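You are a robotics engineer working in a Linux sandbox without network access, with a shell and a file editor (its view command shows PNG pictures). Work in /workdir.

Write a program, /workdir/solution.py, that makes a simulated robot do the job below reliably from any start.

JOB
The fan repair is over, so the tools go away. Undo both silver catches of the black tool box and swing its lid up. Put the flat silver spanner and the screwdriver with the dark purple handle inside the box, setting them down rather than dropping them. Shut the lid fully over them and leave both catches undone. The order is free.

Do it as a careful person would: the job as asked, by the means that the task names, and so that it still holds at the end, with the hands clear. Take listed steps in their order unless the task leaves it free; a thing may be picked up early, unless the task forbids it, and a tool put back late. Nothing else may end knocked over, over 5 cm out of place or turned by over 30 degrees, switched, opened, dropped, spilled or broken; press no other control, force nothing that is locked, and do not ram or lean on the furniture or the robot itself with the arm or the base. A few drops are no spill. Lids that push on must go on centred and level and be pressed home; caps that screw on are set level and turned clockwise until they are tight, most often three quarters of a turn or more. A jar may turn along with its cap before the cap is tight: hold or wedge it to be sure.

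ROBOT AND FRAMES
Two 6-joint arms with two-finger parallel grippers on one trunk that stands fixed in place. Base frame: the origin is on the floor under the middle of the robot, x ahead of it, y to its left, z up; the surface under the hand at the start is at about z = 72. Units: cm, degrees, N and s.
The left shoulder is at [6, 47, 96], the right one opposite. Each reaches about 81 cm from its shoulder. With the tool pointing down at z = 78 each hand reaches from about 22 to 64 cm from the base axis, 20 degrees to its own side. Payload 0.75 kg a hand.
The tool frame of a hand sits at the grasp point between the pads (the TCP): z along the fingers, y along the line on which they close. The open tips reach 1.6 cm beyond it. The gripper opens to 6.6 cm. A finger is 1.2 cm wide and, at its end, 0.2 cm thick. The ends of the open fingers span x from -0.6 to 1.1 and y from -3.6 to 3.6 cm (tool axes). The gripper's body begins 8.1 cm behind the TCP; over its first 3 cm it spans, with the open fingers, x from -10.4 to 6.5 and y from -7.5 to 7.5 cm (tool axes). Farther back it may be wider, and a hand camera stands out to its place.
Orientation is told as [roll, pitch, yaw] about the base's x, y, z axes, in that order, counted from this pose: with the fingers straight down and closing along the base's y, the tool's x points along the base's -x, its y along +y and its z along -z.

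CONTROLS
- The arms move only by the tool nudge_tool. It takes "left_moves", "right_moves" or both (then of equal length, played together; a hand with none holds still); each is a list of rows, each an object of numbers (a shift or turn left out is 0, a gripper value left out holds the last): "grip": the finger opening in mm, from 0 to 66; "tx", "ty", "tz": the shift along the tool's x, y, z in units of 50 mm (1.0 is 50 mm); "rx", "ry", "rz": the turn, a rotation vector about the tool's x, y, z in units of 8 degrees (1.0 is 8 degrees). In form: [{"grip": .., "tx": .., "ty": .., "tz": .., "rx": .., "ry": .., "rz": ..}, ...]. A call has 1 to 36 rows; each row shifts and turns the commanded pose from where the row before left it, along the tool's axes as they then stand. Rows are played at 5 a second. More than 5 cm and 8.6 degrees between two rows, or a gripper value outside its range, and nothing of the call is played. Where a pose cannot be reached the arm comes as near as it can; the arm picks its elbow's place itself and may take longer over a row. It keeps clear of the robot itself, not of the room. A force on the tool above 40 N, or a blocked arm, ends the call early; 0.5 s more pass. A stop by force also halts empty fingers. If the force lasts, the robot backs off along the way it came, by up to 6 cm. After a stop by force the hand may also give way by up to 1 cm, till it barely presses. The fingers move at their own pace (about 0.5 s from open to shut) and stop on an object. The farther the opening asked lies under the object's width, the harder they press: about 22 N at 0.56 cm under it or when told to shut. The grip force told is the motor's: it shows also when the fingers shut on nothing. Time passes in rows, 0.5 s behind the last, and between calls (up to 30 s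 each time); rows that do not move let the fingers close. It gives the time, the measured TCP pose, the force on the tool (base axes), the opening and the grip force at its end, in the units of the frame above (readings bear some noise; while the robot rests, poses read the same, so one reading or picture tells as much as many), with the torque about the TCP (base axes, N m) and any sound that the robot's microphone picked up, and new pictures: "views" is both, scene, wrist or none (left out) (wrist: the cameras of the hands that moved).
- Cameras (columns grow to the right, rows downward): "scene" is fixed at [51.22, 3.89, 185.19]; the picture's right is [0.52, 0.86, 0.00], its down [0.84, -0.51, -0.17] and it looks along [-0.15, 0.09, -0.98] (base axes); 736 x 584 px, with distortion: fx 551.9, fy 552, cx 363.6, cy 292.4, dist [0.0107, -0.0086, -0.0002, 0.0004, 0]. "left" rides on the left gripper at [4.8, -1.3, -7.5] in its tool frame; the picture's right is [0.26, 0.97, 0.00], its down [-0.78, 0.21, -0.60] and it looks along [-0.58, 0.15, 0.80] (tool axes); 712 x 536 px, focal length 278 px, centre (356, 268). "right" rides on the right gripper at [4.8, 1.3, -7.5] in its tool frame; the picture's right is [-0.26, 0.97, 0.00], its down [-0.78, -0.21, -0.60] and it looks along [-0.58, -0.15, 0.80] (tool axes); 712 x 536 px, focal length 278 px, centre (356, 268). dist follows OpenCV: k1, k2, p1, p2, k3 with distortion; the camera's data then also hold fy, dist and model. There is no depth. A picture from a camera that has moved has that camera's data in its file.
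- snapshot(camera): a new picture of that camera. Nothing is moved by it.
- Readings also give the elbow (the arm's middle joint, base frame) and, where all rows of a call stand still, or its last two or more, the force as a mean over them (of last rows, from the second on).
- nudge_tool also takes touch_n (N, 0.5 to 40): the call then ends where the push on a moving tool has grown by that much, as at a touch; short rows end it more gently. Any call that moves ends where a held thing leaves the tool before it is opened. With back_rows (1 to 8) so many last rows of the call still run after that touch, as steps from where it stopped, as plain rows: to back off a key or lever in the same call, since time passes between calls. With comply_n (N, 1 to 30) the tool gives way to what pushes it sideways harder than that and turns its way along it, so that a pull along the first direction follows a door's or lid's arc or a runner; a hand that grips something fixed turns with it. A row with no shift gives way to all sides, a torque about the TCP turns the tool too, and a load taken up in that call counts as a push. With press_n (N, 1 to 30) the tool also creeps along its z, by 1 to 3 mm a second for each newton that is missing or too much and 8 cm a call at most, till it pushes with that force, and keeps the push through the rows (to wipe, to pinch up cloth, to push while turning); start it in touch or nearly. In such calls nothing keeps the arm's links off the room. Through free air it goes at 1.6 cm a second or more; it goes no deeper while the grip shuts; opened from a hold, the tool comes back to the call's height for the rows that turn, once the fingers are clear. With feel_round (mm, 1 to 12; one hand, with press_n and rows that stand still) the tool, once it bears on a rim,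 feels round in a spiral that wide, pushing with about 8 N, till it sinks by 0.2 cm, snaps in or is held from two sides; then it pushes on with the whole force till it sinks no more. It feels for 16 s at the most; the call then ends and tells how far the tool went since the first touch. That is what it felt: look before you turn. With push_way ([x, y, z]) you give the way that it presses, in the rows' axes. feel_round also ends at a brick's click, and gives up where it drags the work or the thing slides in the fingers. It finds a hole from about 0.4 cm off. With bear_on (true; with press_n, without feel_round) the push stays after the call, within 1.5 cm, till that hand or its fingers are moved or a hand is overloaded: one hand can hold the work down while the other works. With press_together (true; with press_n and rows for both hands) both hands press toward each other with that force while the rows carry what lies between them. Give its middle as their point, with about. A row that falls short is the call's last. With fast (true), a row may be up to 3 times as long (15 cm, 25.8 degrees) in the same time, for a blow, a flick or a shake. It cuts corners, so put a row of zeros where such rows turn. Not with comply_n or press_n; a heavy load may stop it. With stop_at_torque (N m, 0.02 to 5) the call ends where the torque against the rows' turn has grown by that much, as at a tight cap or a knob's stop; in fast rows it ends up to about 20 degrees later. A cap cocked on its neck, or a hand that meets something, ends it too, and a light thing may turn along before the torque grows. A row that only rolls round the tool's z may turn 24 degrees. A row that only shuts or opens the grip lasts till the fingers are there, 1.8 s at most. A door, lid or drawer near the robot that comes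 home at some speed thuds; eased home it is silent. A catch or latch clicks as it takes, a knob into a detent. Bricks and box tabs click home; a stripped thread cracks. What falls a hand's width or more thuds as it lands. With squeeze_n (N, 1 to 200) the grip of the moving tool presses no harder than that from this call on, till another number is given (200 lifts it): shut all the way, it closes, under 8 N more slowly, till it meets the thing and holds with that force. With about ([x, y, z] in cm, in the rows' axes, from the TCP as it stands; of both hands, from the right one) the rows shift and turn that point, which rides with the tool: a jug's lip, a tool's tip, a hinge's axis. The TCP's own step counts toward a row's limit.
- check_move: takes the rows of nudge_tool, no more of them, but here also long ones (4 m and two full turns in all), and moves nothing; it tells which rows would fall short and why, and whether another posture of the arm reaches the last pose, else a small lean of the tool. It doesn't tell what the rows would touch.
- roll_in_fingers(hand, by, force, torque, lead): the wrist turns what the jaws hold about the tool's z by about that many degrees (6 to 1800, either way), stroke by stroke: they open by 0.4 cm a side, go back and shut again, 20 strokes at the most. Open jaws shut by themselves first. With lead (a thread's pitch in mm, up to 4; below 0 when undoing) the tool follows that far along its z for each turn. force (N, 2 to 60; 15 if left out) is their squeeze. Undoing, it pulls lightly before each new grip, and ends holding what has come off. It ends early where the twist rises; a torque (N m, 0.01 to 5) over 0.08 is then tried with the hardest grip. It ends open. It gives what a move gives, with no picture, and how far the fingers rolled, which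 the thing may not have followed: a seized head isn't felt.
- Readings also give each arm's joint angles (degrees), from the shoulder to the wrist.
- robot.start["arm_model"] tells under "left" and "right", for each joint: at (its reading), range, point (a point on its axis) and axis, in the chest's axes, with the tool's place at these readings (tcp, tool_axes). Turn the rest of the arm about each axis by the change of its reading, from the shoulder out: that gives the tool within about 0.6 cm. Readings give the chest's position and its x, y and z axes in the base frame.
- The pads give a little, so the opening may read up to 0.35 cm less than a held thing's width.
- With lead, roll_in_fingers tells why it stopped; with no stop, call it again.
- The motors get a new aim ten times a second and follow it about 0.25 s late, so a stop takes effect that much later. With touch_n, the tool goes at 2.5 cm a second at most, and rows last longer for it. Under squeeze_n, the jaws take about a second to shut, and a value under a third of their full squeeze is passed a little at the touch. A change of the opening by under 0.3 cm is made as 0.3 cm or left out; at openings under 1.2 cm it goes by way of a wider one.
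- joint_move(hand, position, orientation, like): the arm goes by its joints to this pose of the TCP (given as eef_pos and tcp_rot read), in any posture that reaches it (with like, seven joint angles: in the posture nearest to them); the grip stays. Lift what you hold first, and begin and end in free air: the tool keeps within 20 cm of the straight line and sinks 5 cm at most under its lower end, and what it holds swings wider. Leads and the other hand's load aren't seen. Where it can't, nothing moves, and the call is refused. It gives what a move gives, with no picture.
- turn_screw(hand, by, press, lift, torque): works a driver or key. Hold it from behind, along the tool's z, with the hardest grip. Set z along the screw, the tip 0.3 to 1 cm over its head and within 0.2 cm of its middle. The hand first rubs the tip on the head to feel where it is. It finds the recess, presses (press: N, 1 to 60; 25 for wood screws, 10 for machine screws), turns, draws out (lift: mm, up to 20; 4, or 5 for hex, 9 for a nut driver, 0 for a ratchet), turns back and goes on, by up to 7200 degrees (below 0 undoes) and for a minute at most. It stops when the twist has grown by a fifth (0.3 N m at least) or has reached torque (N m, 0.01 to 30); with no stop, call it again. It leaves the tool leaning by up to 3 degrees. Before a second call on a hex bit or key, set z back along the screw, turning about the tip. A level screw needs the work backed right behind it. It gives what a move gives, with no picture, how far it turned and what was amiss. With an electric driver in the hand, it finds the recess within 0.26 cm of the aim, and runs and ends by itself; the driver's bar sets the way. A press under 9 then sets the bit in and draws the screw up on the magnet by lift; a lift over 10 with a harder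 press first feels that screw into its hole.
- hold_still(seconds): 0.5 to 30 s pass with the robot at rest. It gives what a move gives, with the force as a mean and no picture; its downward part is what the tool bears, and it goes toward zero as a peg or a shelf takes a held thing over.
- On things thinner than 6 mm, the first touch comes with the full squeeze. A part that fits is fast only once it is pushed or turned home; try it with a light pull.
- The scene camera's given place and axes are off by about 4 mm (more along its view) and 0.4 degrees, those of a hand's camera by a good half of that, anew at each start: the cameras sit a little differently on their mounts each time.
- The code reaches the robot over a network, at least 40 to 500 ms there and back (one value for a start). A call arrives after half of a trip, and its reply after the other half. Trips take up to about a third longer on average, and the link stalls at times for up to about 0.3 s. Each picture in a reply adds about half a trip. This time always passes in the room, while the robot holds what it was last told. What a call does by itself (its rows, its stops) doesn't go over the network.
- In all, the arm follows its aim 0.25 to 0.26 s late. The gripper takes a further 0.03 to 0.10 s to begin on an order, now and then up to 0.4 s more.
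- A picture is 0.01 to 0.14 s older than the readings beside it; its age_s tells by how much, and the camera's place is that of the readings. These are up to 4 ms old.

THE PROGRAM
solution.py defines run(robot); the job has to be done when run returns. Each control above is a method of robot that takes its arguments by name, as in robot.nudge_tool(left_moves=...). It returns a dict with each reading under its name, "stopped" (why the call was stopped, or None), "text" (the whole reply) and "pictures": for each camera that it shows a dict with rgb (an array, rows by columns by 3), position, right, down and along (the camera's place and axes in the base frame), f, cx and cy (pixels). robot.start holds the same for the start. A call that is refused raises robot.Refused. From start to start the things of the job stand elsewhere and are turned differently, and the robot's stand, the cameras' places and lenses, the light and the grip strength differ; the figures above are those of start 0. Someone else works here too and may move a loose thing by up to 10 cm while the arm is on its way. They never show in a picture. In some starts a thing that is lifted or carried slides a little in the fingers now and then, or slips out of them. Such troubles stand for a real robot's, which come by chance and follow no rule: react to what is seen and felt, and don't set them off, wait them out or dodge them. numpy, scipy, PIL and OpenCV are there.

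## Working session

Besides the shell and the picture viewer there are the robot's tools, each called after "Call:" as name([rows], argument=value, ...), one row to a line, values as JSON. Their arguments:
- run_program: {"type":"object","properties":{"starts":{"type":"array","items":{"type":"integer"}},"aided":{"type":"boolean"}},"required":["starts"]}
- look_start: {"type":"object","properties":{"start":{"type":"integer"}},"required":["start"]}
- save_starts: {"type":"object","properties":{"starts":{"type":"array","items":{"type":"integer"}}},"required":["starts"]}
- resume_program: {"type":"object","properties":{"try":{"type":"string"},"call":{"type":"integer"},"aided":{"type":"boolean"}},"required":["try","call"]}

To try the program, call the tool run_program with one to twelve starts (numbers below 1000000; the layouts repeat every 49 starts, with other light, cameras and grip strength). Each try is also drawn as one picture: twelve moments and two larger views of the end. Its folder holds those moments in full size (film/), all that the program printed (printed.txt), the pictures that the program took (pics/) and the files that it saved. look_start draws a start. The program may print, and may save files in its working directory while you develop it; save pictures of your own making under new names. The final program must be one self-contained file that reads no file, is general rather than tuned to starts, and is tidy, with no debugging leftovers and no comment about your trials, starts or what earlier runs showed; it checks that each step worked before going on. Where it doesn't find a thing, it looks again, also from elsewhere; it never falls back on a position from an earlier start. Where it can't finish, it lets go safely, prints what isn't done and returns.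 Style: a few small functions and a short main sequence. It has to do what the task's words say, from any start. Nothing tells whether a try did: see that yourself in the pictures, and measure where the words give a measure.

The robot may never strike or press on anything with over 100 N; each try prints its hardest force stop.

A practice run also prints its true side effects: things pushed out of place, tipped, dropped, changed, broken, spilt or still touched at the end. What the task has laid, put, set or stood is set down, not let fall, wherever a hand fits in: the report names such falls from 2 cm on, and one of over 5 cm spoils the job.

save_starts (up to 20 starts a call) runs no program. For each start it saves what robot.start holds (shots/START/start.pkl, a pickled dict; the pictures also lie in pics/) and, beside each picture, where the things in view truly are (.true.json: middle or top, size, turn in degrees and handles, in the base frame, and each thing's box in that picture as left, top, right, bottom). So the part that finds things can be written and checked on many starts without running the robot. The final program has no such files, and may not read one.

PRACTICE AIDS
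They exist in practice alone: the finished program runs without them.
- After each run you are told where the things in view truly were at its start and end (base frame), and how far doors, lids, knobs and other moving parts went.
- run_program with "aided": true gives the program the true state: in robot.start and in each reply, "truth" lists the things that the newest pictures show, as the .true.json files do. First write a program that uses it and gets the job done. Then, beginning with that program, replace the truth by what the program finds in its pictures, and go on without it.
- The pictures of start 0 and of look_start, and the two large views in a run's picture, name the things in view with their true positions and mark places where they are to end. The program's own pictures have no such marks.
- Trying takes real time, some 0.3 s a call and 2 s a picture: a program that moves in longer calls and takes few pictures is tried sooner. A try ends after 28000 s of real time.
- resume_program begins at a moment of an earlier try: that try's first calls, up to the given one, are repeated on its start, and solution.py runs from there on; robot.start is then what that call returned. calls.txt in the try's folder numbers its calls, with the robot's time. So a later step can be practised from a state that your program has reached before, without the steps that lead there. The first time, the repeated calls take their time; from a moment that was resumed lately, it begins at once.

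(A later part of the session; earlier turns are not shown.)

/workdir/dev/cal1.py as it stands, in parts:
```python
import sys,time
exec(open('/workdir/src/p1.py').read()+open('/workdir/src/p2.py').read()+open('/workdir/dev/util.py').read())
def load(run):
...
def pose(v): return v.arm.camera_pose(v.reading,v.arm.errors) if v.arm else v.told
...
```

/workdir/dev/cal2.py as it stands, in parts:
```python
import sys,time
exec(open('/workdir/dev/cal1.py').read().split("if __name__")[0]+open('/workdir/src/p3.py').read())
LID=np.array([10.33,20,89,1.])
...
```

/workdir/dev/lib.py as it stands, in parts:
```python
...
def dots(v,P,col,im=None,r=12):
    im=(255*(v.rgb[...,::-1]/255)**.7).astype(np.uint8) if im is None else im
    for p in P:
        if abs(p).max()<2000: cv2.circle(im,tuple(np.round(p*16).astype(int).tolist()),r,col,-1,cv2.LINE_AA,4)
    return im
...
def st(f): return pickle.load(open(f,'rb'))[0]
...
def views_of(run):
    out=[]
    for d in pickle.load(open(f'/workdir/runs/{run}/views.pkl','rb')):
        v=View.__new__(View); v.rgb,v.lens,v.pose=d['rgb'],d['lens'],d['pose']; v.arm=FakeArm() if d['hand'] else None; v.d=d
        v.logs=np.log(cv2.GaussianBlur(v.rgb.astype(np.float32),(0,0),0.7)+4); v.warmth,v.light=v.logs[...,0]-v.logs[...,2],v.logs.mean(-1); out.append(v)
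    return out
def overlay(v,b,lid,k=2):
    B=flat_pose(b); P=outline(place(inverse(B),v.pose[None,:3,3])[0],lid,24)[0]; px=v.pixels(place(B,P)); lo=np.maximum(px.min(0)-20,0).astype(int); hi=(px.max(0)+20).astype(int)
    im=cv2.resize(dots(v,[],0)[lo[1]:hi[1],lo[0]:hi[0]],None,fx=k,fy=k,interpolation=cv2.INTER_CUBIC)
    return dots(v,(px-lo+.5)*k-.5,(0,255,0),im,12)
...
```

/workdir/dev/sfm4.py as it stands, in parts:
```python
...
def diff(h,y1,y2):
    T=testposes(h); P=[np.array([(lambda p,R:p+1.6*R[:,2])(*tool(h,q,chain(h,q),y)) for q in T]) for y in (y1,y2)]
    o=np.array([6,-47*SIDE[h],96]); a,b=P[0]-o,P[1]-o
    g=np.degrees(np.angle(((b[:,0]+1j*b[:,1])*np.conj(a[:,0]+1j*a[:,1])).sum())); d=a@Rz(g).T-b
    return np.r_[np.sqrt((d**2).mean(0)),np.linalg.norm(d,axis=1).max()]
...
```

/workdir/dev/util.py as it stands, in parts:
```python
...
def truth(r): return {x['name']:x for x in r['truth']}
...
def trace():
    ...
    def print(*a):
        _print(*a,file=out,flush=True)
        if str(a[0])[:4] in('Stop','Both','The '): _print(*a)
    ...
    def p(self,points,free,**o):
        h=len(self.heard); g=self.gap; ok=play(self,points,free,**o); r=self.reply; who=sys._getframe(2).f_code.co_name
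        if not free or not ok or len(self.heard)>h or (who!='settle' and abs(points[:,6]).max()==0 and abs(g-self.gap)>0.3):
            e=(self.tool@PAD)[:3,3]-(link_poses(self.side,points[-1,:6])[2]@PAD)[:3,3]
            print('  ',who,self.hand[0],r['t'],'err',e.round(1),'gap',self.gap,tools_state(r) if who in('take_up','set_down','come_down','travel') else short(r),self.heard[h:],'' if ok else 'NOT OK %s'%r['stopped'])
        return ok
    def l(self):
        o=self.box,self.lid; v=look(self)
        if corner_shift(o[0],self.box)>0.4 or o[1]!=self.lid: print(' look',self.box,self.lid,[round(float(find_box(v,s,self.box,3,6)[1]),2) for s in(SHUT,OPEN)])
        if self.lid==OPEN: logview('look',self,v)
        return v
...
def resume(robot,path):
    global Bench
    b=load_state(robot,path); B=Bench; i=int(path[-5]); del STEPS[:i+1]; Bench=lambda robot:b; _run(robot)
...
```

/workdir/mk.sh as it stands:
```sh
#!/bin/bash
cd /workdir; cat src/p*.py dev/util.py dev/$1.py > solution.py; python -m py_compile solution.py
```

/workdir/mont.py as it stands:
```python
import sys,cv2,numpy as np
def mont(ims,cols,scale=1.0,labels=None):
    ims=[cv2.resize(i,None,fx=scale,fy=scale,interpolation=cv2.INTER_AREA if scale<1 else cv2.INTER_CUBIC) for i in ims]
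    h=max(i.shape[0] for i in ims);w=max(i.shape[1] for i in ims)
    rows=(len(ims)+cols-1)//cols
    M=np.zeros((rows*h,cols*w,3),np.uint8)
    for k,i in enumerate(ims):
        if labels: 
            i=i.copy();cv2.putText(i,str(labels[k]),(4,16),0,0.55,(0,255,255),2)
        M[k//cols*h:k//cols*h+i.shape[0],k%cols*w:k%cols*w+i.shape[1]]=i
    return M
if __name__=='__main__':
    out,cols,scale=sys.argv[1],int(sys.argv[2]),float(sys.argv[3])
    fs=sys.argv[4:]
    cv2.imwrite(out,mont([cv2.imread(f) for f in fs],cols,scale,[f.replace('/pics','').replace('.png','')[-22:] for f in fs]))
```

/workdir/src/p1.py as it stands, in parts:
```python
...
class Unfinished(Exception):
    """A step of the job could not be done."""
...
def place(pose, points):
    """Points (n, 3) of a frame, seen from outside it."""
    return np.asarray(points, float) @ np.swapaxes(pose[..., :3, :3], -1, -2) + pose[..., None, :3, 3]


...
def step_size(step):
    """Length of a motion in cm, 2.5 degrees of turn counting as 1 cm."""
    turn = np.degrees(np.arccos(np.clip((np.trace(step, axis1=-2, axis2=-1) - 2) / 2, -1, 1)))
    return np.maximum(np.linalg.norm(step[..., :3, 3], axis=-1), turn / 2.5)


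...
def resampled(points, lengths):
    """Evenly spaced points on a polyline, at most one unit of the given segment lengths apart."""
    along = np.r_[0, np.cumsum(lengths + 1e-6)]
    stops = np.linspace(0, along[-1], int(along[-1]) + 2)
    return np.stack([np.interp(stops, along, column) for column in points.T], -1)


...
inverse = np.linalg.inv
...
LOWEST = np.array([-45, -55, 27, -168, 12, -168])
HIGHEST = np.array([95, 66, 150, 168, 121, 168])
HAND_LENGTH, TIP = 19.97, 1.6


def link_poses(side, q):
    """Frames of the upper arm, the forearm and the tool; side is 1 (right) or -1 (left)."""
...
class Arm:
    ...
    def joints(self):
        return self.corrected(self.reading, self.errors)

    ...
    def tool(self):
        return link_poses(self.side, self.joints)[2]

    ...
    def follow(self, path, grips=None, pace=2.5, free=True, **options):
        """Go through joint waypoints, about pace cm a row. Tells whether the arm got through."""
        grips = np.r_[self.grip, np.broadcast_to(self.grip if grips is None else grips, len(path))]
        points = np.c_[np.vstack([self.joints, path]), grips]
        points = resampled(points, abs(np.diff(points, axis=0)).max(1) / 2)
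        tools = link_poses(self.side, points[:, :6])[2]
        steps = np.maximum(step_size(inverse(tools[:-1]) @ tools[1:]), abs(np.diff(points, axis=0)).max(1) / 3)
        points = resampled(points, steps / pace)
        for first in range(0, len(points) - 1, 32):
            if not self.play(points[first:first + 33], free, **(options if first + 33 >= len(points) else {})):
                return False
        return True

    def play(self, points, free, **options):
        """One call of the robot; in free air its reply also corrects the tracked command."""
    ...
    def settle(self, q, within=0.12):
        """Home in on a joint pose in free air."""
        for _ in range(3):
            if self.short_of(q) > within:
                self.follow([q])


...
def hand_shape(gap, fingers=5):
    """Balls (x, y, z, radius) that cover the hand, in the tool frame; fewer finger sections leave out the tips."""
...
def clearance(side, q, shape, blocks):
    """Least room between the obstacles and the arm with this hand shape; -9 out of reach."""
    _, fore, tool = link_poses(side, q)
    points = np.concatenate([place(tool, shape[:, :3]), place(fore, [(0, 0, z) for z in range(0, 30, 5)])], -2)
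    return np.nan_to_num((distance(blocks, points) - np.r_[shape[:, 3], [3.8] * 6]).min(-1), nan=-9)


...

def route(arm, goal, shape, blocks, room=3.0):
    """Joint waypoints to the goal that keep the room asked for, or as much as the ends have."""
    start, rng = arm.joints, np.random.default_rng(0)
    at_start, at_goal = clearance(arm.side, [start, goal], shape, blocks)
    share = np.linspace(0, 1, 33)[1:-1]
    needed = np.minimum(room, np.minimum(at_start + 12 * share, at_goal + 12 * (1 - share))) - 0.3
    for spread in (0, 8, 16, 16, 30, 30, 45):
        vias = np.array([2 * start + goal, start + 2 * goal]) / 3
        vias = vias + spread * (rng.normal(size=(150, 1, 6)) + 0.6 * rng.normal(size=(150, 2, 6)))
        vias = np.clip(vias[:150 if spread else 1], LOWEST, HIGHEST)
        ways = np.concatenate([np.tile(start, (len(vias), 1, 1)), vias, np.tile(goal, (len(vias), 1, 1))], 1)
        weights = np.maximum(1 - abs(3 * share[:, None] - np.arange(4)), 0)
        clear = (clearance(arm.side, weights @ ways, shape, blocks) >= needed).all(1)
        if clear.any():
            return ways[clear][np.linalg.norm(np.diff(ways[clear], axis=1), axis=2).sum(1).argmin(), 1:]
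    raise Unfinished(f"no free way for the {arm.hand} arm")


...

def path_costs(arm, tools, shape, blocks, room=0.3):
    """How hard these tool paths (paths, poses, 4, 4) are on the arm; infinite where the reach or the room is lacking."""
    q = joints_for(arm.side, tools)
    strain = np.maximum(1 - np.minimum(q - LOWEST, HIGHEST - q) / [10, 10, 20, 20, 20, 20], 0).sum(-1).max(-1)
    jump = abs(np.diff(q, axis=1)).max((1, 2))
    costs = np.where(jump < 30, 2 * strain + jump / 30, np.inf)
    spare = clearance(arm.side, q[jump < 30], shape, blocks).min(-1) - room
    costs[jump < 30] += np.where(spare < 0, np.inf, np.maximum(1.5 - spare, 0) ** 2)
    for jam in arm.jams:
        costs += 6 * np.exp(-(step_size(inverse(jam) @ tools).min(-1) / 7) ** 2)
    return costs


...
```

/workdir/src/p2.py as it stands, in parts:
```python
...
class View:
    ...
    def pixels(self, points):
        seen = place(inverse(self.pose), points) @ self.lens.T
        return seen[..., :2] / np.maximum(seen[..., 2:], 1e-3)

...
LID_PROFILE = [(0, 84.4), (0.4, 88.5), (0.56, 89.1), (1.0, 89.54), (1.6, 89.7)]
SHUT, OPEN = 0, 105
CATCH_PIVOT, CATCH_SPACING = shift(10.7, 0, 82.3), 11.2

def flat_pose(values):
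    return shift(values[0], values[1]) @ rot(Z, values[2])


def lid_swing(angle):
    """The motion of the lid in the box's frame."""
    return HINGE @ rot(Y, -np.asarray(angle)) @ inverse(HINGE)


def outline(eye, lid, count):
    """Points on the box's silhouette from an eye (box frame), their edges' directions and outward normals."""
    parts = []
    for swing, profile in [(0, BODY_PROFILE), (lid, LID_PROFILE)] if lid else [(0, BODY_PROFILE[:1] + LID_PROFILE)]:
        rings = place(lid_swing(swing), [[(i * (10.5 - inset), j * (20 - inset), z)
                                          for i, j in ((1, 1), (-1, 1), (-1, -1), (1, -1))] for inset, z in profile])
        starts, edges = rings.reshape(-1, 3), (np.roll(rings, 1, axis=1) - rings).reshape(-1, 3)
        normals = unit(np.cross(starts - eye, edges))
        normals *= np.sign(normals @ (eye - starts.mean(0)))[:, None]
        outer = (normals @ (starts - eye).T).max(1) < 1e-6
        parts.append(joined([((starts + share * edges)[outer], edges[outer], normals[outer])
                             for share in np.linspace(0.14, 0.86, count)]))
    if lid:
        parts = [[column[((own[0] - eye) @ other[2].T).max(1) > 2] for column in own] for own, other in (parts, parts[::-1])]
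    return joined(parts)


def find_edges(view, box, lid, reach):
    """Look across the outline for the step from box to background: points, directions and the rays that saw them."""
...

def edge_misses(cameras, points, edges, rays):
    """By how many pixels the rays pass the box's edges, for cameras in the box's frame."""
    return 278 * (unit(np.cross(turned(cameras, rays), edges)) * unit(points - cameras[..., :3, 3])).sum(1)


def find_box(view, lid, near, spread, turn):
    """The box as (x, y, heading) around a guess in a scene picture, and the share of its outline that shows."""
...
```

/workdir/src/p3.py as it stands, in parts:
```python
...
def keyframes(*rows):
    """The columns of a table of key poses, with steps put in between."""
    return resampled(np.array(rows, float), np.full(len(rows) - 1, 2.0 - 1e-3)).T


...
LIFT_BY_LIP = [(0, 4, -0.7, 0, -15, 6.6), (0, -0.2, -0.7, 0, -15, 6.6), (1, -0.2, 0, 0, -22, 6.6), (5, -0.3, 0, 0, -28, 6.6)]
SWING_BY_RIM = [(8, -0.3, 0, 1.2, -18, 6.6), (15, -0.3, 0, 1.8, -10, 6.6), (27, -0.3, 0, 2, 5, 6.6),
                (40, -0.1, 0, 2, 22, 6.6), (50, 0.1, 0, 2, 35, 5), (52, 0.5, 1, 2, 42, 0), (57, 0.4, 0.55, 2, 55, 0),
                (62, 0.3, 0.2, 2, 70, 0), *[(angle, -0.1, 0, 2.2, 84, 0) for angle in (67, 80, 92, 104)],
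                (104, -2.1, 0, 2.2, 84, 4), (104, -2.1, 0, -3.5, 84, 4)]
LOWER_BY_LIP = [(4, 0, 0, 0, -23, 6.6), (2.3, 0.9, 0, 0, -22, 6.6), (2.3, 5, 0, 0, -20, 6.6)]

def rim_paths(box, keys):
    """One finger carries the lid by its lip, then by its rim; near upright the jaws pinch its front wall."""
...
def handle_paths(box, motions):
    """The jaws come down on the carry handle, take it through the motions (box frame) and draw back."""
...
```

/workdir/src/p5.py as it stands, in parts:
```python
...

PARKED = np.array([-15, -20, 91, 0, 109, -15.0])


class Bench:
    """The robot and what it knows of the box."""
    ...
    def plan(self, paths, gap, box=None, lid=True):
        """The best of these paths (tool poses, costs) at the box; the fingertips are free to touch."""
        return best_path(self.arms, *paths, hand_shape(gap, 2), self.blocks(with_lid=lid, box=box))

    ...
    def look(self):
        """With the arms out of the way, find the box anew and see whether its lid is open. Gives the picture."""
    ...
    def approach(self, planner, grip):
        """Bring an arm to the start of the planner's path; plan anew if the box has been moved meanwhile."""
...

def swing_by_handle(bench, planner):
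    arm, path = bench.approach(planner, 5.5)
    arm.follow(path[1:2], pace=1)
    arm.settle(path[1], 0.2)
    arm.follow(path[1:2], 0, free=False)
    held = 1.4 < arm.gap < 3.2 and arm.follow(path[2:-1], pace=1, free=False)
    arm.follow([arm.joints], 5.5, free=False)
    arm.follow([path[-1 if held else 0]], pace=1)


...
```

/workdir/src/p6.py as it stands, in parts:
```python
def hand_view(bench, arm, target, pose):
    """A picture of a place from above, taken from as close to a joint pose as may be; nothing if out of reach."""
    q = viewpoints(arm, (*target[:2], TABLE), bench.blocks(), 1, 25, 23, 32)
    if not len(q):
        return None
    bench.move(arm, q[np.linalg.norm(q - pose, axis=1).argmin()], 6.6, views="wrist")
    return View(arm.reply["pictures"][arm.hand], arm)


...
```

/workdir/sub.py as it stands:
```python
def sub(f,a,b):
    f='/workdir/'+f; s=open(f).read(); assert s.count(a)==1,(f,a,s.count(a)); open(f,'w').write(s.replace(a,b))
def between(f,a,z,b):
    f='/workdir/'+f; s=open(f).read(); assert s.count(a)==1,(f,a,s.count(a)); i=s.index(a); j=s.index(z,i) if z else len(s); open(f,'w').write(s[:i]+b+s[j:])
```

```bash
cd /workdir && cat > /tmp/ed.py <<'EOF'
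from sub import *
between('src/p1.py','def route(','def path_costs','''def route(side, start, goal, shape, blocks):
    """Joint waypoints to the goal that keep 3 cm of room, or as much as the ends have, or at need less."""
    rng, share = np.random.default_rng(0), np.linspace(0, 1, 33)[1:-1]
    weights = np.maximum(1 - abs(3 * share[:, None] - np.arange(4)), 0)
    at_start, at_goal = clearance(side, [start, goal], shape, blocks)
    near_ends = np.minimum(at_start + 12 * share, at_goal + 12 * (1 - share))
    for room, less in ((3, 0.3), (2.5, 0.8), (2, 1.2)):
        for spread in (0, 8, 16, 16, 30, 30, 45, 45):
            vias = np.array([2 * start + goal, start + 2 * goal]) / 3
            vias = vias + spread * (rng.normal(size=(150, 1, 6)) + 0.6 * rng.normal(size=(150, 2, 6)))
            vias = np.clip(vias[:150 if spread else 1], LOWEST, HIGHEST)
            ways = np.concatenate([np.tile(start, (len(vias), 1, 1)), vias, np.tile(goal, (len(vias), 1, 1))], 1)
            ways = ways[(clearance(side, weights @ ways, shape, blocks) >= np.minimum(room, near_ends) - less).all(1)]
            if len(ways):
                return ways[np.linalg.norm(np.diff(ways, axis=1), axis=2).sum(1).argmin(), 1:]
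        if start is not PARKED and goal is not PARKED:
            return np.vstack([route(side, start, PARKED, shape, blocks), route(side, PARKED, goal, shape, blocks)])
    raise Unfinished("there is no free way for an arm")


def travel(arm, goal, blocks, grip=None, load=(), **options):
    """Move through free air to a joint pose."""
    shape = np.vstack([hand_shape(arm.gap), hand_shape(arm.gap if grip is None else grip), *load])
    for pace in (2.5, 1.2, 1.2):
        if arm.follow(route(arm.side, arm.joints, goal, shape, blocks), grip, pace, **options):
            return
    raise Unfinished(f"the {arm.hand} arm is held up on its way")


''')
sub('src/p1.py','''HAND_LENGTH, TIP = 19.97, 1.6
''','''PARKED = np.array([-15, -20, 91, 0, 109, -15.0])
HAND_LENGTH, TIP = 19.97, 1.6
''')
sub('src/p5.py','''PARKED = np.array([-15, -20, 91, 0, 109, -15.0])


''','')
between('src/p1.py','        grips = np.r_[self.grip','        for first in range','''        grips = np.r_[self.grip, np.broadcast_to(self.grip if grips is None else grips, len(path))]
        points = np.c_[np.vstack([self.joints, path]), grips, np.pad(np.broadcast_to(pace, len(path)), (1, 0), "edge")]
        points = resampled(points, abs(np.diff(points, axis=0)).max(1) / 2)
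        tools = link_poses(self.side, points[:, :6])[2]
        steps = np.maximum(step_size(inverse(tools[:-1]) @ tools[1:]), abs(np.diff(points, axis=0)).max(1) / 3)
        points = resampled(points, steps / points[1:, 7])
''')
sub('src/p3.py','LOWER_BY_LIP = [(4, 0, 0, 0, -23, 6.6), (2.3, 0.9, 0, 0, -22, 6.6), (2.3, 5, 0, 0, -20, 6.6)]',
 'LOWER_BY_LIP = [(4, -0.2, 0, 0, -23, 6.6), (1, 0, 0, 0, -22, 6.6), (0, 0.4, -0.3, 0, -20, 6.6), (0, 4, -0.3, 0, -20, 6.6)]')
between('src/p5.py','def swing_by_handle','def hand_view' if 0 else None,'''def lid_pace(angles):
    """The lid goes slowly where it is nearly shut."""
    return np.interp(angles, (6, 16), (0.25, 0.9))


def swing_by_handle(bench, planner, angles):
    arm, path = bench.approach(planner, 5.5)
    arm.follow(path[1:2], pace=1)
    arm.settle(path[1], 0.2)
    arm.follow(path[1:2], 0, free=False)
    held = 1.4 < arm.gap < 3.2 and arm.follow(path[1:-1], pace=lid_pace(angles), free=False)
    arm.follow([arm.joints], 5.5, free=False)
    arm.follow([path[-1 if held else 0]], pace=1)


def swing_by_rim(bench, table):
    keys = keyframes(*table)
    arm, path = bench.approach(lambda: bench.plan(rim_paths(flat_pose(bench.box), keys), 6.6, lid=False), keys[5, 0])
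    arm.follow(path[1:], keys[5, 1:], lid_pace(keys[0, 1:]), free=False)


def swing_lid(bench, goal):
    """Open or shut the lid: by the carry handle if an arm can follow it all the way, else by the rim."""
    angles = np.linspace(0, 103, 21)[::1 if goal == OPEN else -1]

    def handle_plan():
        return bench.plan(handle_paths(flat_pose(bench.box), lid_swing(angles)), 5.5, lid=False)

    for _ in range(4):
        bench.look()
        if bench.lid == goal:
            return
        if handle_plan()[1]:
            swing_by_handle(bench, handle_plan, angles)
        else:
            swing_by_rim(bench, LIFT_BY_LIP + SWING_BY_RIM if goal == OPEN else SWING_BY_RIM[::-1] + LOWER_BY_LIP)
        bench.lid = goal
    raise Unfinished("the lid did not follow")


''')
sub('dev/util.py','''        h=len(self.heard); g=self.gap; ok=play(self,points,free,**o); r=self.reply; who=sys._getframe(2).f_code.co_name
''','''        h=len(self.heard); g=self.gap; ok=play(self,points,free,**o); r=self.reply; who=sys._getframe(2).f_code.co_name
        for k,v in (truth(r) if 'truth' in r else {}).items():
            if 'centre' in v and 'box ' not in k:
                c=np.array(v['centre']); held=k in('spanner','cross-head screwdriver') and (g<4.6 or self.gap<4.6) and np.linalg.norm(c-self.tool[:3,3])<12
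                if k in LAST and not held and np.linalg.norm(c-LAST[k])>(3 if k=='tool box' else 1.5): print('MOVED',k,LAST[k],c,who,r['t'])
                LAST[k]=c
        if not ok: print('TEXT',[l for l in r['text'].splitlines() if 'row' in l or '_force' in l and l.startswith(self.hand)],self.joints.round())
''')
sub('dev/util.py','LOG=[]','LOG=[]; LAST={}')
EOF
PYTHONPATH=/workdir python /tmp/ed.py; cat > dev/e21.py <<'EOF'
def run(robot):
    trace(); resume(robot,'/workdir/runs/028_start2/s5.pkl')
EOF
./mk.sh e21
```

```text
(no output)
```

Call:
resume_program(try="028_start2", call=120, aided=true)

```text
start 2: the program ran to its end; ended at 459 s after 20 calls; force stops 0; side effects: none; picture: runs/031_start2/film.png
truly, at the start (base frame, cm): left tool box catch middle [34.6, 6.2, 84.3], turned to 0.0 degrees (shut 0.0, open 100.0); right tool box catch middle [34.6, -16.2, 84.3], turned to 0.0 degrees (shut 0.0, open 100.0); tool box lid middle [45.8, -5.0, 88.7], turned to -0.0 degrees (shut 0.0, open 105.0); spanner middle [29.5, 29.8, 72.4], turned 149.0 degrees; tool box middle [45.9, -5.0, 78.1], turned -90.0 degrees; cross-head screwdriver middle [31.7, 2.9, 73.5], turned -89.0 degrees
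truly, at the end (base frame, cm): left tool box catch middle [31.8, 5.5, 81.4], turned to 100.0 degrees (shut 0.0, open 100.0); right tool box catch middle [31.9, -16.9, 81.4], turned to 100.0 degrees (shut 0.0, open 100.0); tool box lid middle [44.3, -5.6, 88.7], turned to -0.0 degrees (shut 0.0, open 105.0); spanner middle [47.9, -7.3, 72.8], turned -120.0 degrees; tool box middle [44.3, -5.6, 78.1], turned -90.0 degrees; cross-head screwdriver middle [46.6, -12.0, 74.2], turned -107.0 degrees
truly, parts that move: left tool box catch turns from 0 (shut) to 100 (open) degrees: 0 at the start, 0 to 100 on the way, 100 at the end; right tool box catch turns from 0 (shut) to 100 (open) degrees: 0 at the start, 0 to 100 on the way, 100 at the end; tool box lid turns from 0 (shut) to 105 (open) degrees: -0 at the start, -0 to 105 on the way, -0 at the end
Both tools are in the box, the lid is shut and the catches are undone.
```

```bash
cd /workdir && cut -c1-220 runs/031_start2/trace.txt
```

```text
 look [ 46.81  -5.15 180.87] 105 [0.56, 0.9]
 look [ 45.65  -5.17 180.67] 105 [0.6, 0.93]
 look [ 46.77  -5.15 180.92] 105 [0.56, 0.89]
   swing_by_rim r 433.3 err [-0.1  0.1 -0.3] gap 0.4 l 100.0 r 100.0 lid 68.6 box [45.8, -5.3, 78.1] -89.0 t0  
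   swing_by_rim r 440.6 err [-0.1 -0.3 -0.7] gap 6.55 l 100.0 r 100.0 lid 13.9 box [44.7, -5.6, 78.1] -90.0 t0  
   swing_by_rim r 448.0 err [ 0.6 -0.6  0.2] gap 6.48 l 100.0 r 100.0 lid 0.3 box [44.4, -5.6, 78.1] -90.0 t0  
   swing_by_rim r 450.2 err [-0.1 -0.3 -0.2] gap 6.52 l 100.0 r 100.0 lid -0.0 box [44.3, -5.6, 78.1] -90.0 t0  
 look [ 44.79  -5.37 180.46] 0 [0.77, 0.29]
saved s6 t 459.0
== shut the lid [ 44.79  -5.37 180.46]
Both tools are in the box, the lid is shut and the catches are undone.
```

```bash
cd /workdir && cat dev/lib.py | head -70; ls runs/031_start2
```

```text
import sys,time,json,glob,os
sys.path.insert(0,'/workdir')
exec(''.join(open(f).read() for f in sorted(glob.glob('/workdir/src/p*.py')))+open('/workdir/dev/util.py').read())
from mont import mont
def load(run):
    b,log=pickle.load(open(run+'/log.pkl','rb'))
    class R: start={'left_joint angles':[0]*7,'right_joint angles':[0]*7}
    arms={h:Arm(R,h) for h in('left','right')}; V=[]
    for l in log:
        a=arms.get(l['h'])
        if l.get('close'): continue
        if a: a.reply={a.hand+'_joint angles':np.insert(l['q'],2,0)}
        V.append(View(l['pic'],a))
    return b,list(arms.values()),V
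def shot(n):
    s=pickle.load(open(f'/workdir/shots/{n}/start.pkl','rb')); th={t['name']:t for t in json.load(open(f'/workdir/shots/{n}/pics/000_scene.true.json'))['things']}
    return s,th
def dots(v,P,col,im=None,r=12):
    im=(255*(v.rgb[...,::-1]/255)**.7).astype(np.uint8) if im is None else im
    for p in P:
        if abs(p).max()<2000: cv2.circle(im,tuple(np.round(p*16).astype(int).tolist()),r,col,-1,cv2.LINE_AA,4)
    return im
def tri(P,i,a,j,b):
    a=turned(P[i],a); b=turned(P[j],b); d=P[j,:3,3]-P[i,:3,3]
    n=np.cross(a,b); t=(np.cross(d,b)*n).sum(1)/(n*n).sum(1); return P[i,:3,3]+a*t[:,None],np.linalg.norm(n,axis=1)
def pic(f):
    d=json.load(open(f[:-4]+'.json')); d['rgb']=cv2.imread(f)[...,::-1].copy(); return d
def st(f): return pickle.load(open(f,'rb'))[0]
def sview(f,s):
    v=View(pic(f)); v.pose=s['scene_pose']; return v
class FakeArm:
    def __bool__(s): return True
def views_of(run):
    out=[]
    for d in pickle.load(open(f'/workdir/runs/{run}/views.pkl','rb')):
        v=View.__new__(View); v.rgb,v.lens,v.pose=d['rgb'],d['lens'],d['pose']; v.arm=FakeArm() if d['hand'] else None; v.d=d
        v.logs=np.log(cv2.GaussianBlur(v.rgb.astype(np.float32),(0,0),0.7)+4); v.warmth,v.light=v.logs[...,0]-v.logs[...,2],v.logs.mean(-1); out.append(v)
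    return out
def overlay(v,b,lid,k=2):
    B=flat_pose(b); P=outline(place(inverse(B),v.pose[None,:3,3])[0],lid,24)[0]; px=v.pixels(place(B,P)); lo=np.maximum(px.min(0)-20,0).astype(int); hi=(px.max(0)+20).astype(int)
    im=cv2.resize(dots(v,[],0)[lo[1]:hi[1],lo[0]:hi[0]],None,fx=k,fy=k,interpolation=cv2.INTER_CUBIC)
    return dots(v,(px-lo+.5)*k-.5,(0,255,0),im,12)
def topim(v,F,r):
    l=top_view(v,F,r); return (255*np.clip(np.exp(np.nan_to_num(l))/np.nanpercentile(np.exp(l),98),0,1)**.6).astype(np.uint8)[::-1].transpose(1,2,0).copy()
calls.txt
film
film.png
pics
printed.txt
s6.pkl
solution.py
trace.txt
views.pkl
```

```bash
cd /workdir && cat mont.py; cat > dev/t33.py <<'EOF'
exec(open('/workdir/dev/lib.py').read())
V=views_of('031_start2'); v=V[0]
ims=[]
for start in ([46.8,-5.15,180.9],[45.7,-5.17,180.7]):
    b,s=find_box(v,OPEN,np.array(start),12,36); print(b,s)
    im=overlay(v,b,OPEN,3)
    B=flat_pose(b); P=outline(place(inverse(B),v.pose[None,:3,3])[0],OPEN,24)[0]; px=v.pixels(place(B,P)); lo=np.maximum(px.min(0)-20,0).astype(int)
    pts,e,r=find_edges(v,B,OPEN,6); q=(r@v.lens.T); q=q[:,:2]/q[:,2:]
    ims.append(dots(v,(q-lo+.5)*3-.5,(0,0,255),im,14))
h=min(i.shape[0] for i in ims)
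cv2.imwrite('v/a.png',np.hstack([i[:h] for i in ims]))
EOF
python dev/t33.py
```

```text
import sys,cv2,numpy as np
def mont(ims,cols,scale=1.0,labels=None):
    ims=[cv2.resize(i,None,fx=scale,fy=scale,interpolation=cv2.INTER_AREA if scale<1 else cv2.INTER_CUBIC) for i in ims]
    h=max(i.shape[0] for i in ims);w=max(i.shape[1] for i in ims)
    rows=(len(ims)+cols-1)//cols
    M=np.zeros((rows*h,cols*w,3),np.uint8)
    for k,i in enumerate(ims):
        if labels: 
            i=i.copy();cv2.putText(i,str(labels[k]),(4,16),0,0.55,(0,255,255),2)
        M[k//cols*h:k//cols*h+i.shape[0],k%cols*w:k%cols*w+i.shape[1]]=i
    return M
if __name__=='__main__':
    out,cols,scale=sys.argv[1],int(sys.argv[2]),float(sys.argv[3])
    fs=sys.argv[4:]
    cv2.imwrite(out,mont([cv2.imread(f) for f in fs],cols,scale,[f.replace('/pics','').replace('.png','')[-22:] for f in fs]))
[ 45.62  -5.16 180.78] 0.8960316
[ 46.8   -5.15 180.9 ] 0.912411
```

View /workdir/v/a.png

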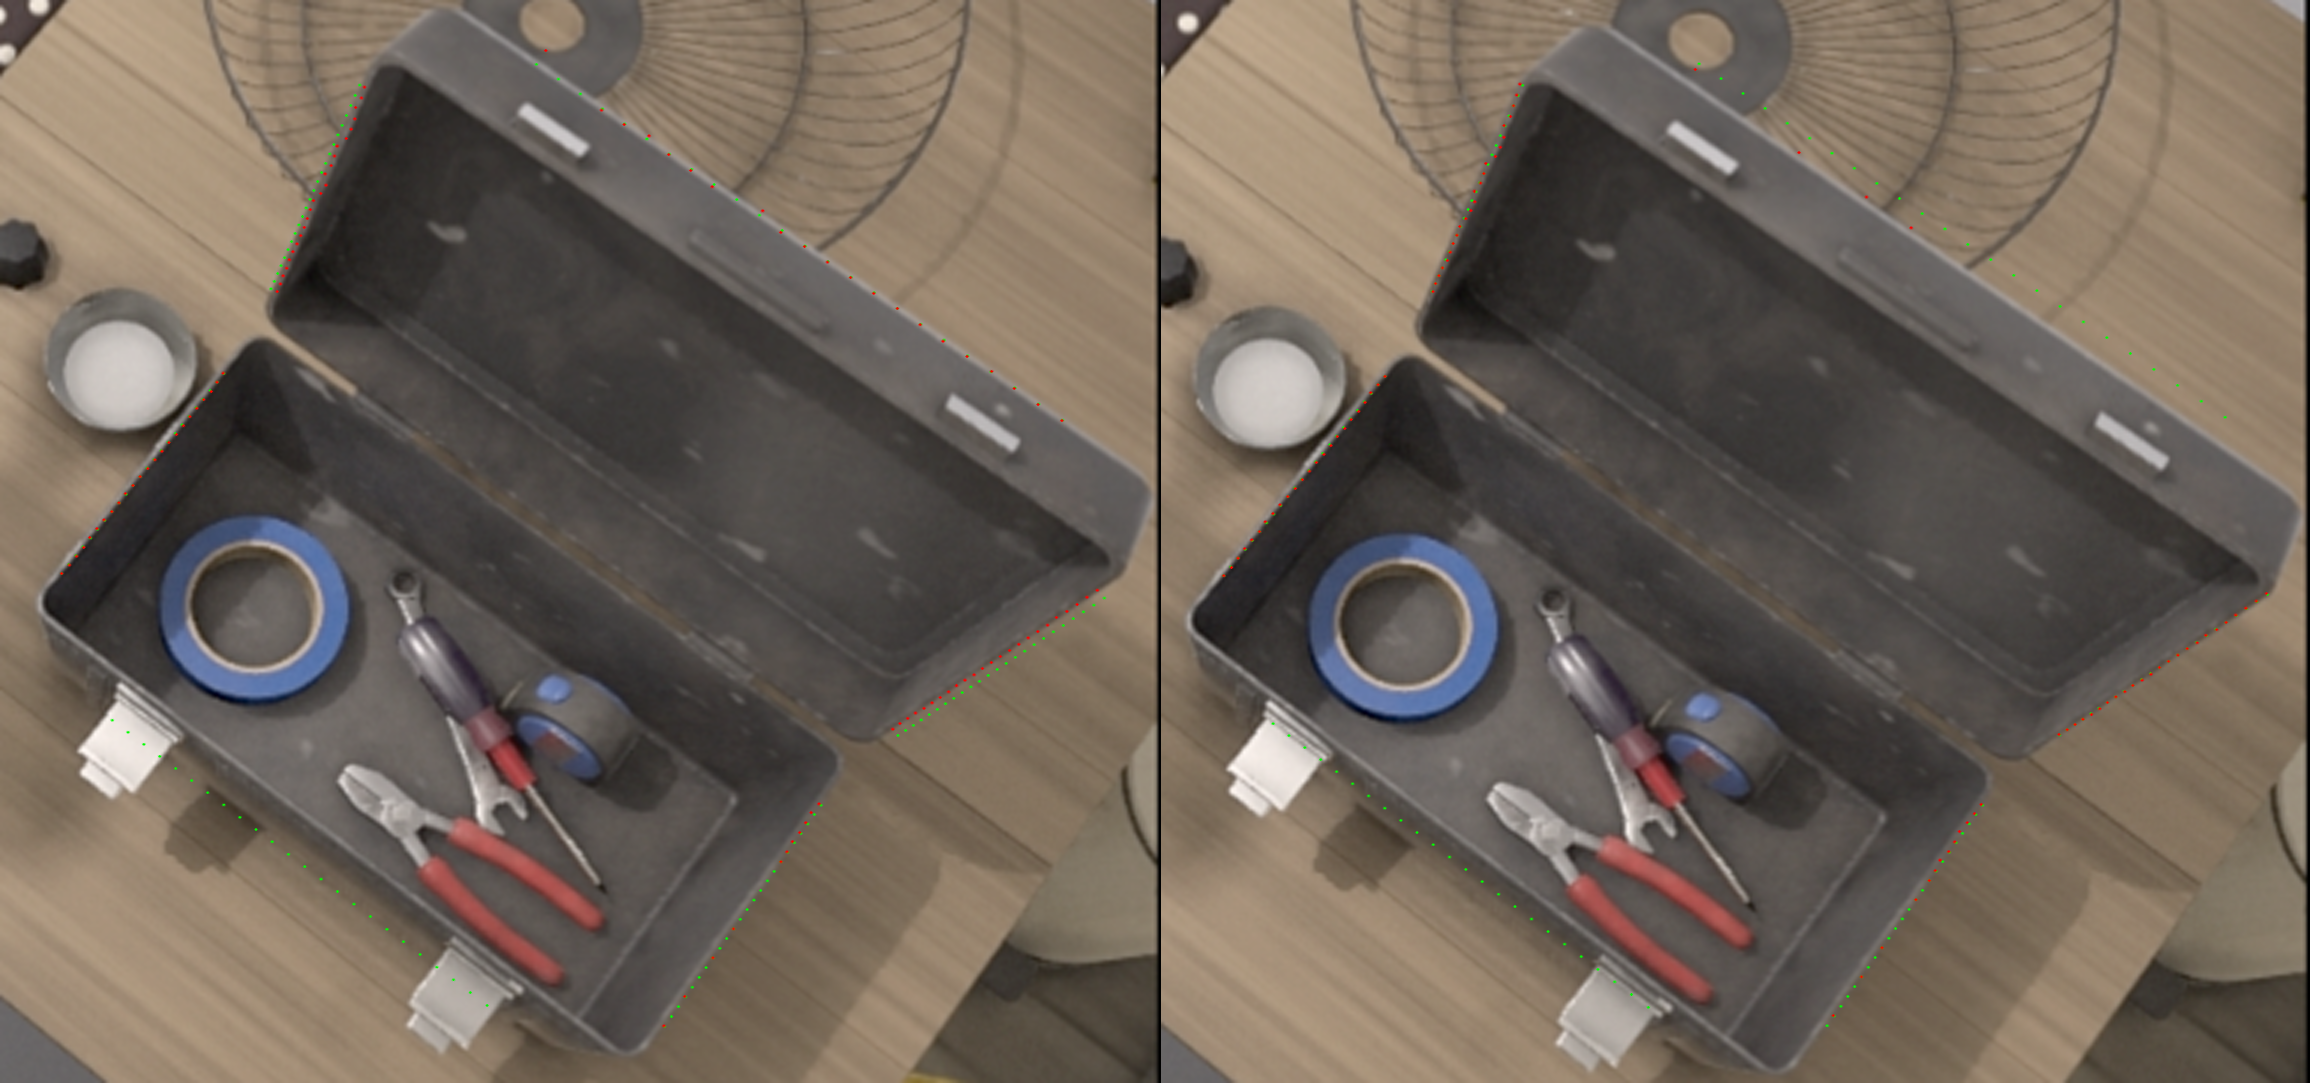

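```bash
cd /workdir && ls runs/*/views.pkl; cat > dev/t34.py <<'EOF'
exec(open('/workdir/dev/lib.py').read())
import re,inspect
src=open('/workdir/src/p2.py').read()
def variant(inset,thr):
    s=src[src.index('def outline'):src.index('def edge_misses')]
    s=s.replace('j * (20 - inset), z)',f'j * (20 - inset - {inset}*(swing>0)), z)').replace('> 0.14',f'> {thr}')
    exec(s,globals())
data=[]
for f in sorted(glob.glob('/workdir/runs/02[68]*/views.pkl')):
    run=f.split('/')[-2]; T=open(f[:-9]+'trace.txt').read()
    V=[v for v in views_of(run) if v.arm is None]
    if not V: continue
    pre=T[:T.index('== open the lid')]
    tb=[np.array(m,float) for m in re.findall(r'box \[([-\d.]+), ([-\d.]+), 78.1\] ([-\d.]+)',pre)]
    und=pre[:pre.index('== undo the catches')]
    t0=[np.array(m,float) for m in re.findall(r'box \[([-\d.]+), ([-\d.]+), 78.1\] ([-\d.]+)',und)][-1]
    e0=st(f[:-9]+'s3.pkl')['box']
    data.append((run,V[0],e0+tb[-1]-t0))
rng=np.random.default_rng(0)
for inset,thr in ((0,.14),(.25,.14),(0,.09),(.25,.09),(.35,.09),(.25,.06)):
    variant(inset,thr); print(inset,thr)
    for run,v,exp in data:
        R=np.array([find_box(v,OPEN,exp+rng.uniform(-1,1,3)*(2,2,3),4,6)[0]-exp for _ in range(8)])
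        print('  ',run,np.median(R,0),np.ptp(R,axis=0))
EOF
python dev/t34.py
```

```text
runs/026_start12/views.pkl
runs/026_start2/views.pkl
runs/026_start3/views.pkl
runs/026_start5/views.pkl
runs/028_start12/views.pkl
runs/028_start2/views.pkl
runs/028_start3/views.pkl
runs/028_start33/views.pkl
runs/030_start12/views.pkl
runs/031_start2/views.pklTraceback (most recent call last):
  File "/workdir/dev/t34.py", line 13, in <module>
    pre=T[:T.index('== open the lid')]
           ~~~~~~~^^^^^^^^^^^^^^^^^^^
ValueError: substring not found
```

```bash
cd /workdir && sed -i "s/    if not V: continue/    if not V or '== open the lid' not in T: continue/" dev/t34.py && python dev/t34.py
```

```text
0 0.14
   028_start12 [-0.2  -0.19 -0.01] [0.   0.   0.03]
   028_start2 [ 0.6  -0.16 -0.16] [0.9  0.03 0.79]
   028_start3 [-0.21  0.    0.08] [0.01 0.01 0.06]
   028_start33 [-0.04  0.1   0.9 ] [0. 0. 0.]
0.25 0.14
   028_start12 [-0.05 -0.22 -0.12] [0.   0.   0.01]
   028_start2 [-0.08 -0.16 -0.05] [0.01 0.   0.01]
   028_start3 [-0.25  0.   -0.2 ] [0.   0.   0.02]
   028_start33 [-0.01 -0.02  0.6 ] [0.   0.   0.01]
0 0.09
   028_start12 [-0.18 -0.19  0.05] [0.   0.01 0.02]
   028_start2 [ 0.01 -0.16 -0.06] [0.33 0.03 0.97]
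   028_start3 [-0.2  -0.01  0.12] [0.01 0.01 0.07]
   028_start33 [-0.04  0.1   0.91] [0.   0.   0.01]
0.25 0.09
   028_start12 [-0.04 -0.22 -0.11] [0.   0.   0.01]
   028_start2 [-0.11 -0.16 -0.04] [0.01 0.   0.01]
   028_start3 [-0.26  0.01 -0.2 ] [0.01 0.01 0.02]
   028_start33 [-0.03  0.03  0.64] [0.   0.   0.01]
0.35 0.09
   028_start12 [ 0.02 -0.24 -0.16] [0.01 0.02 0.03]
   028_start2 [-0.18 -0.16 -0.1 ] [0.   0.   0.01]
   028_start3 [-0.24 -0.01 -0.43] [0.   0.   0.01]
   028_start33 [ 0.   -0.03  0.47] [0.01 0.   0.01]
0.25 0.06
   028_start12 [-0.04 -0.22 -0.11] [0.   0.   0.01]
   028_start2 [-0.12 -0.16 -0.03] [0.01 0.   0.02]
   028_start3 [-0.26  0.01 -0.2 ] [0.01 0.   0.02]
   028_start33 [-0.03  0.03  0.64] [0. 0. 0.]
```

```bash
cd /workdir && cat > /tmp/ed.py <<'EOF'
from sub import *
sub('src/p2.py','''SHUT, OPEN = 0, 105
''','''OPEN_LID_PROFILE = np.add(LID_PROFILE, (0.25, 0))
SHUT, OPEN = 0, 105
''')
sub('src/p2.py','(lid, LID_PROFILE)] if lid','(lid, OPEN_LID_PROFILE)] if lid')
EOF
PYTHONPATH=/workdir python /tmp/ed.py; ./mk.sh e20
cat > summ.py <<'EOF'
import sys,glob,re,os
for pat in sys.argv[1:]:
  for d in sorted(glob.glob(f'/workdir/runs/{pat}*'),key=lambda s:(s.split('/')[-1][:3],int(s.split('start')[-1]))):
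    if not os.path.exists(d+'/trace.txt'): print(d,'no trace'); continue
    L=open(d+'/trace.txt').read().splitlines(); T='\n'.join(L)
    cal=re.findall(r'float64\(([\d.]{4})',T)
    finds=re.findall(r'find (\w+) (\w+) .* ([\d.]+)$',T,re.M)
    low=min([(float(s),t,h) for t,h,s in finds] or [0])
    print('##',d.split('/')[-1],'cal',cal,'low',low,'slides',len(re.findall(r'slide_box.*\n look',T)),'rim' if 'swing_by_rim' in T else '','handle' if 'swing_by_handle' in T else '','clicks',T.count('click'),'takes',T.count('take_up'),'sets',T.count('set_down'))
    for l in L:
        if re.search('NOT OK|MOVED|TEXT|thud|Stopped|not clear|Trace',l): print('     ',l[:250])
        elif l.startswith(' next') and 'None' not in l: print('   ',l)
        elif 'set_down' in l: print('      ',re.sub(r'\s+',' ',l)[:150])
EOF
```

```text
(no output)
```

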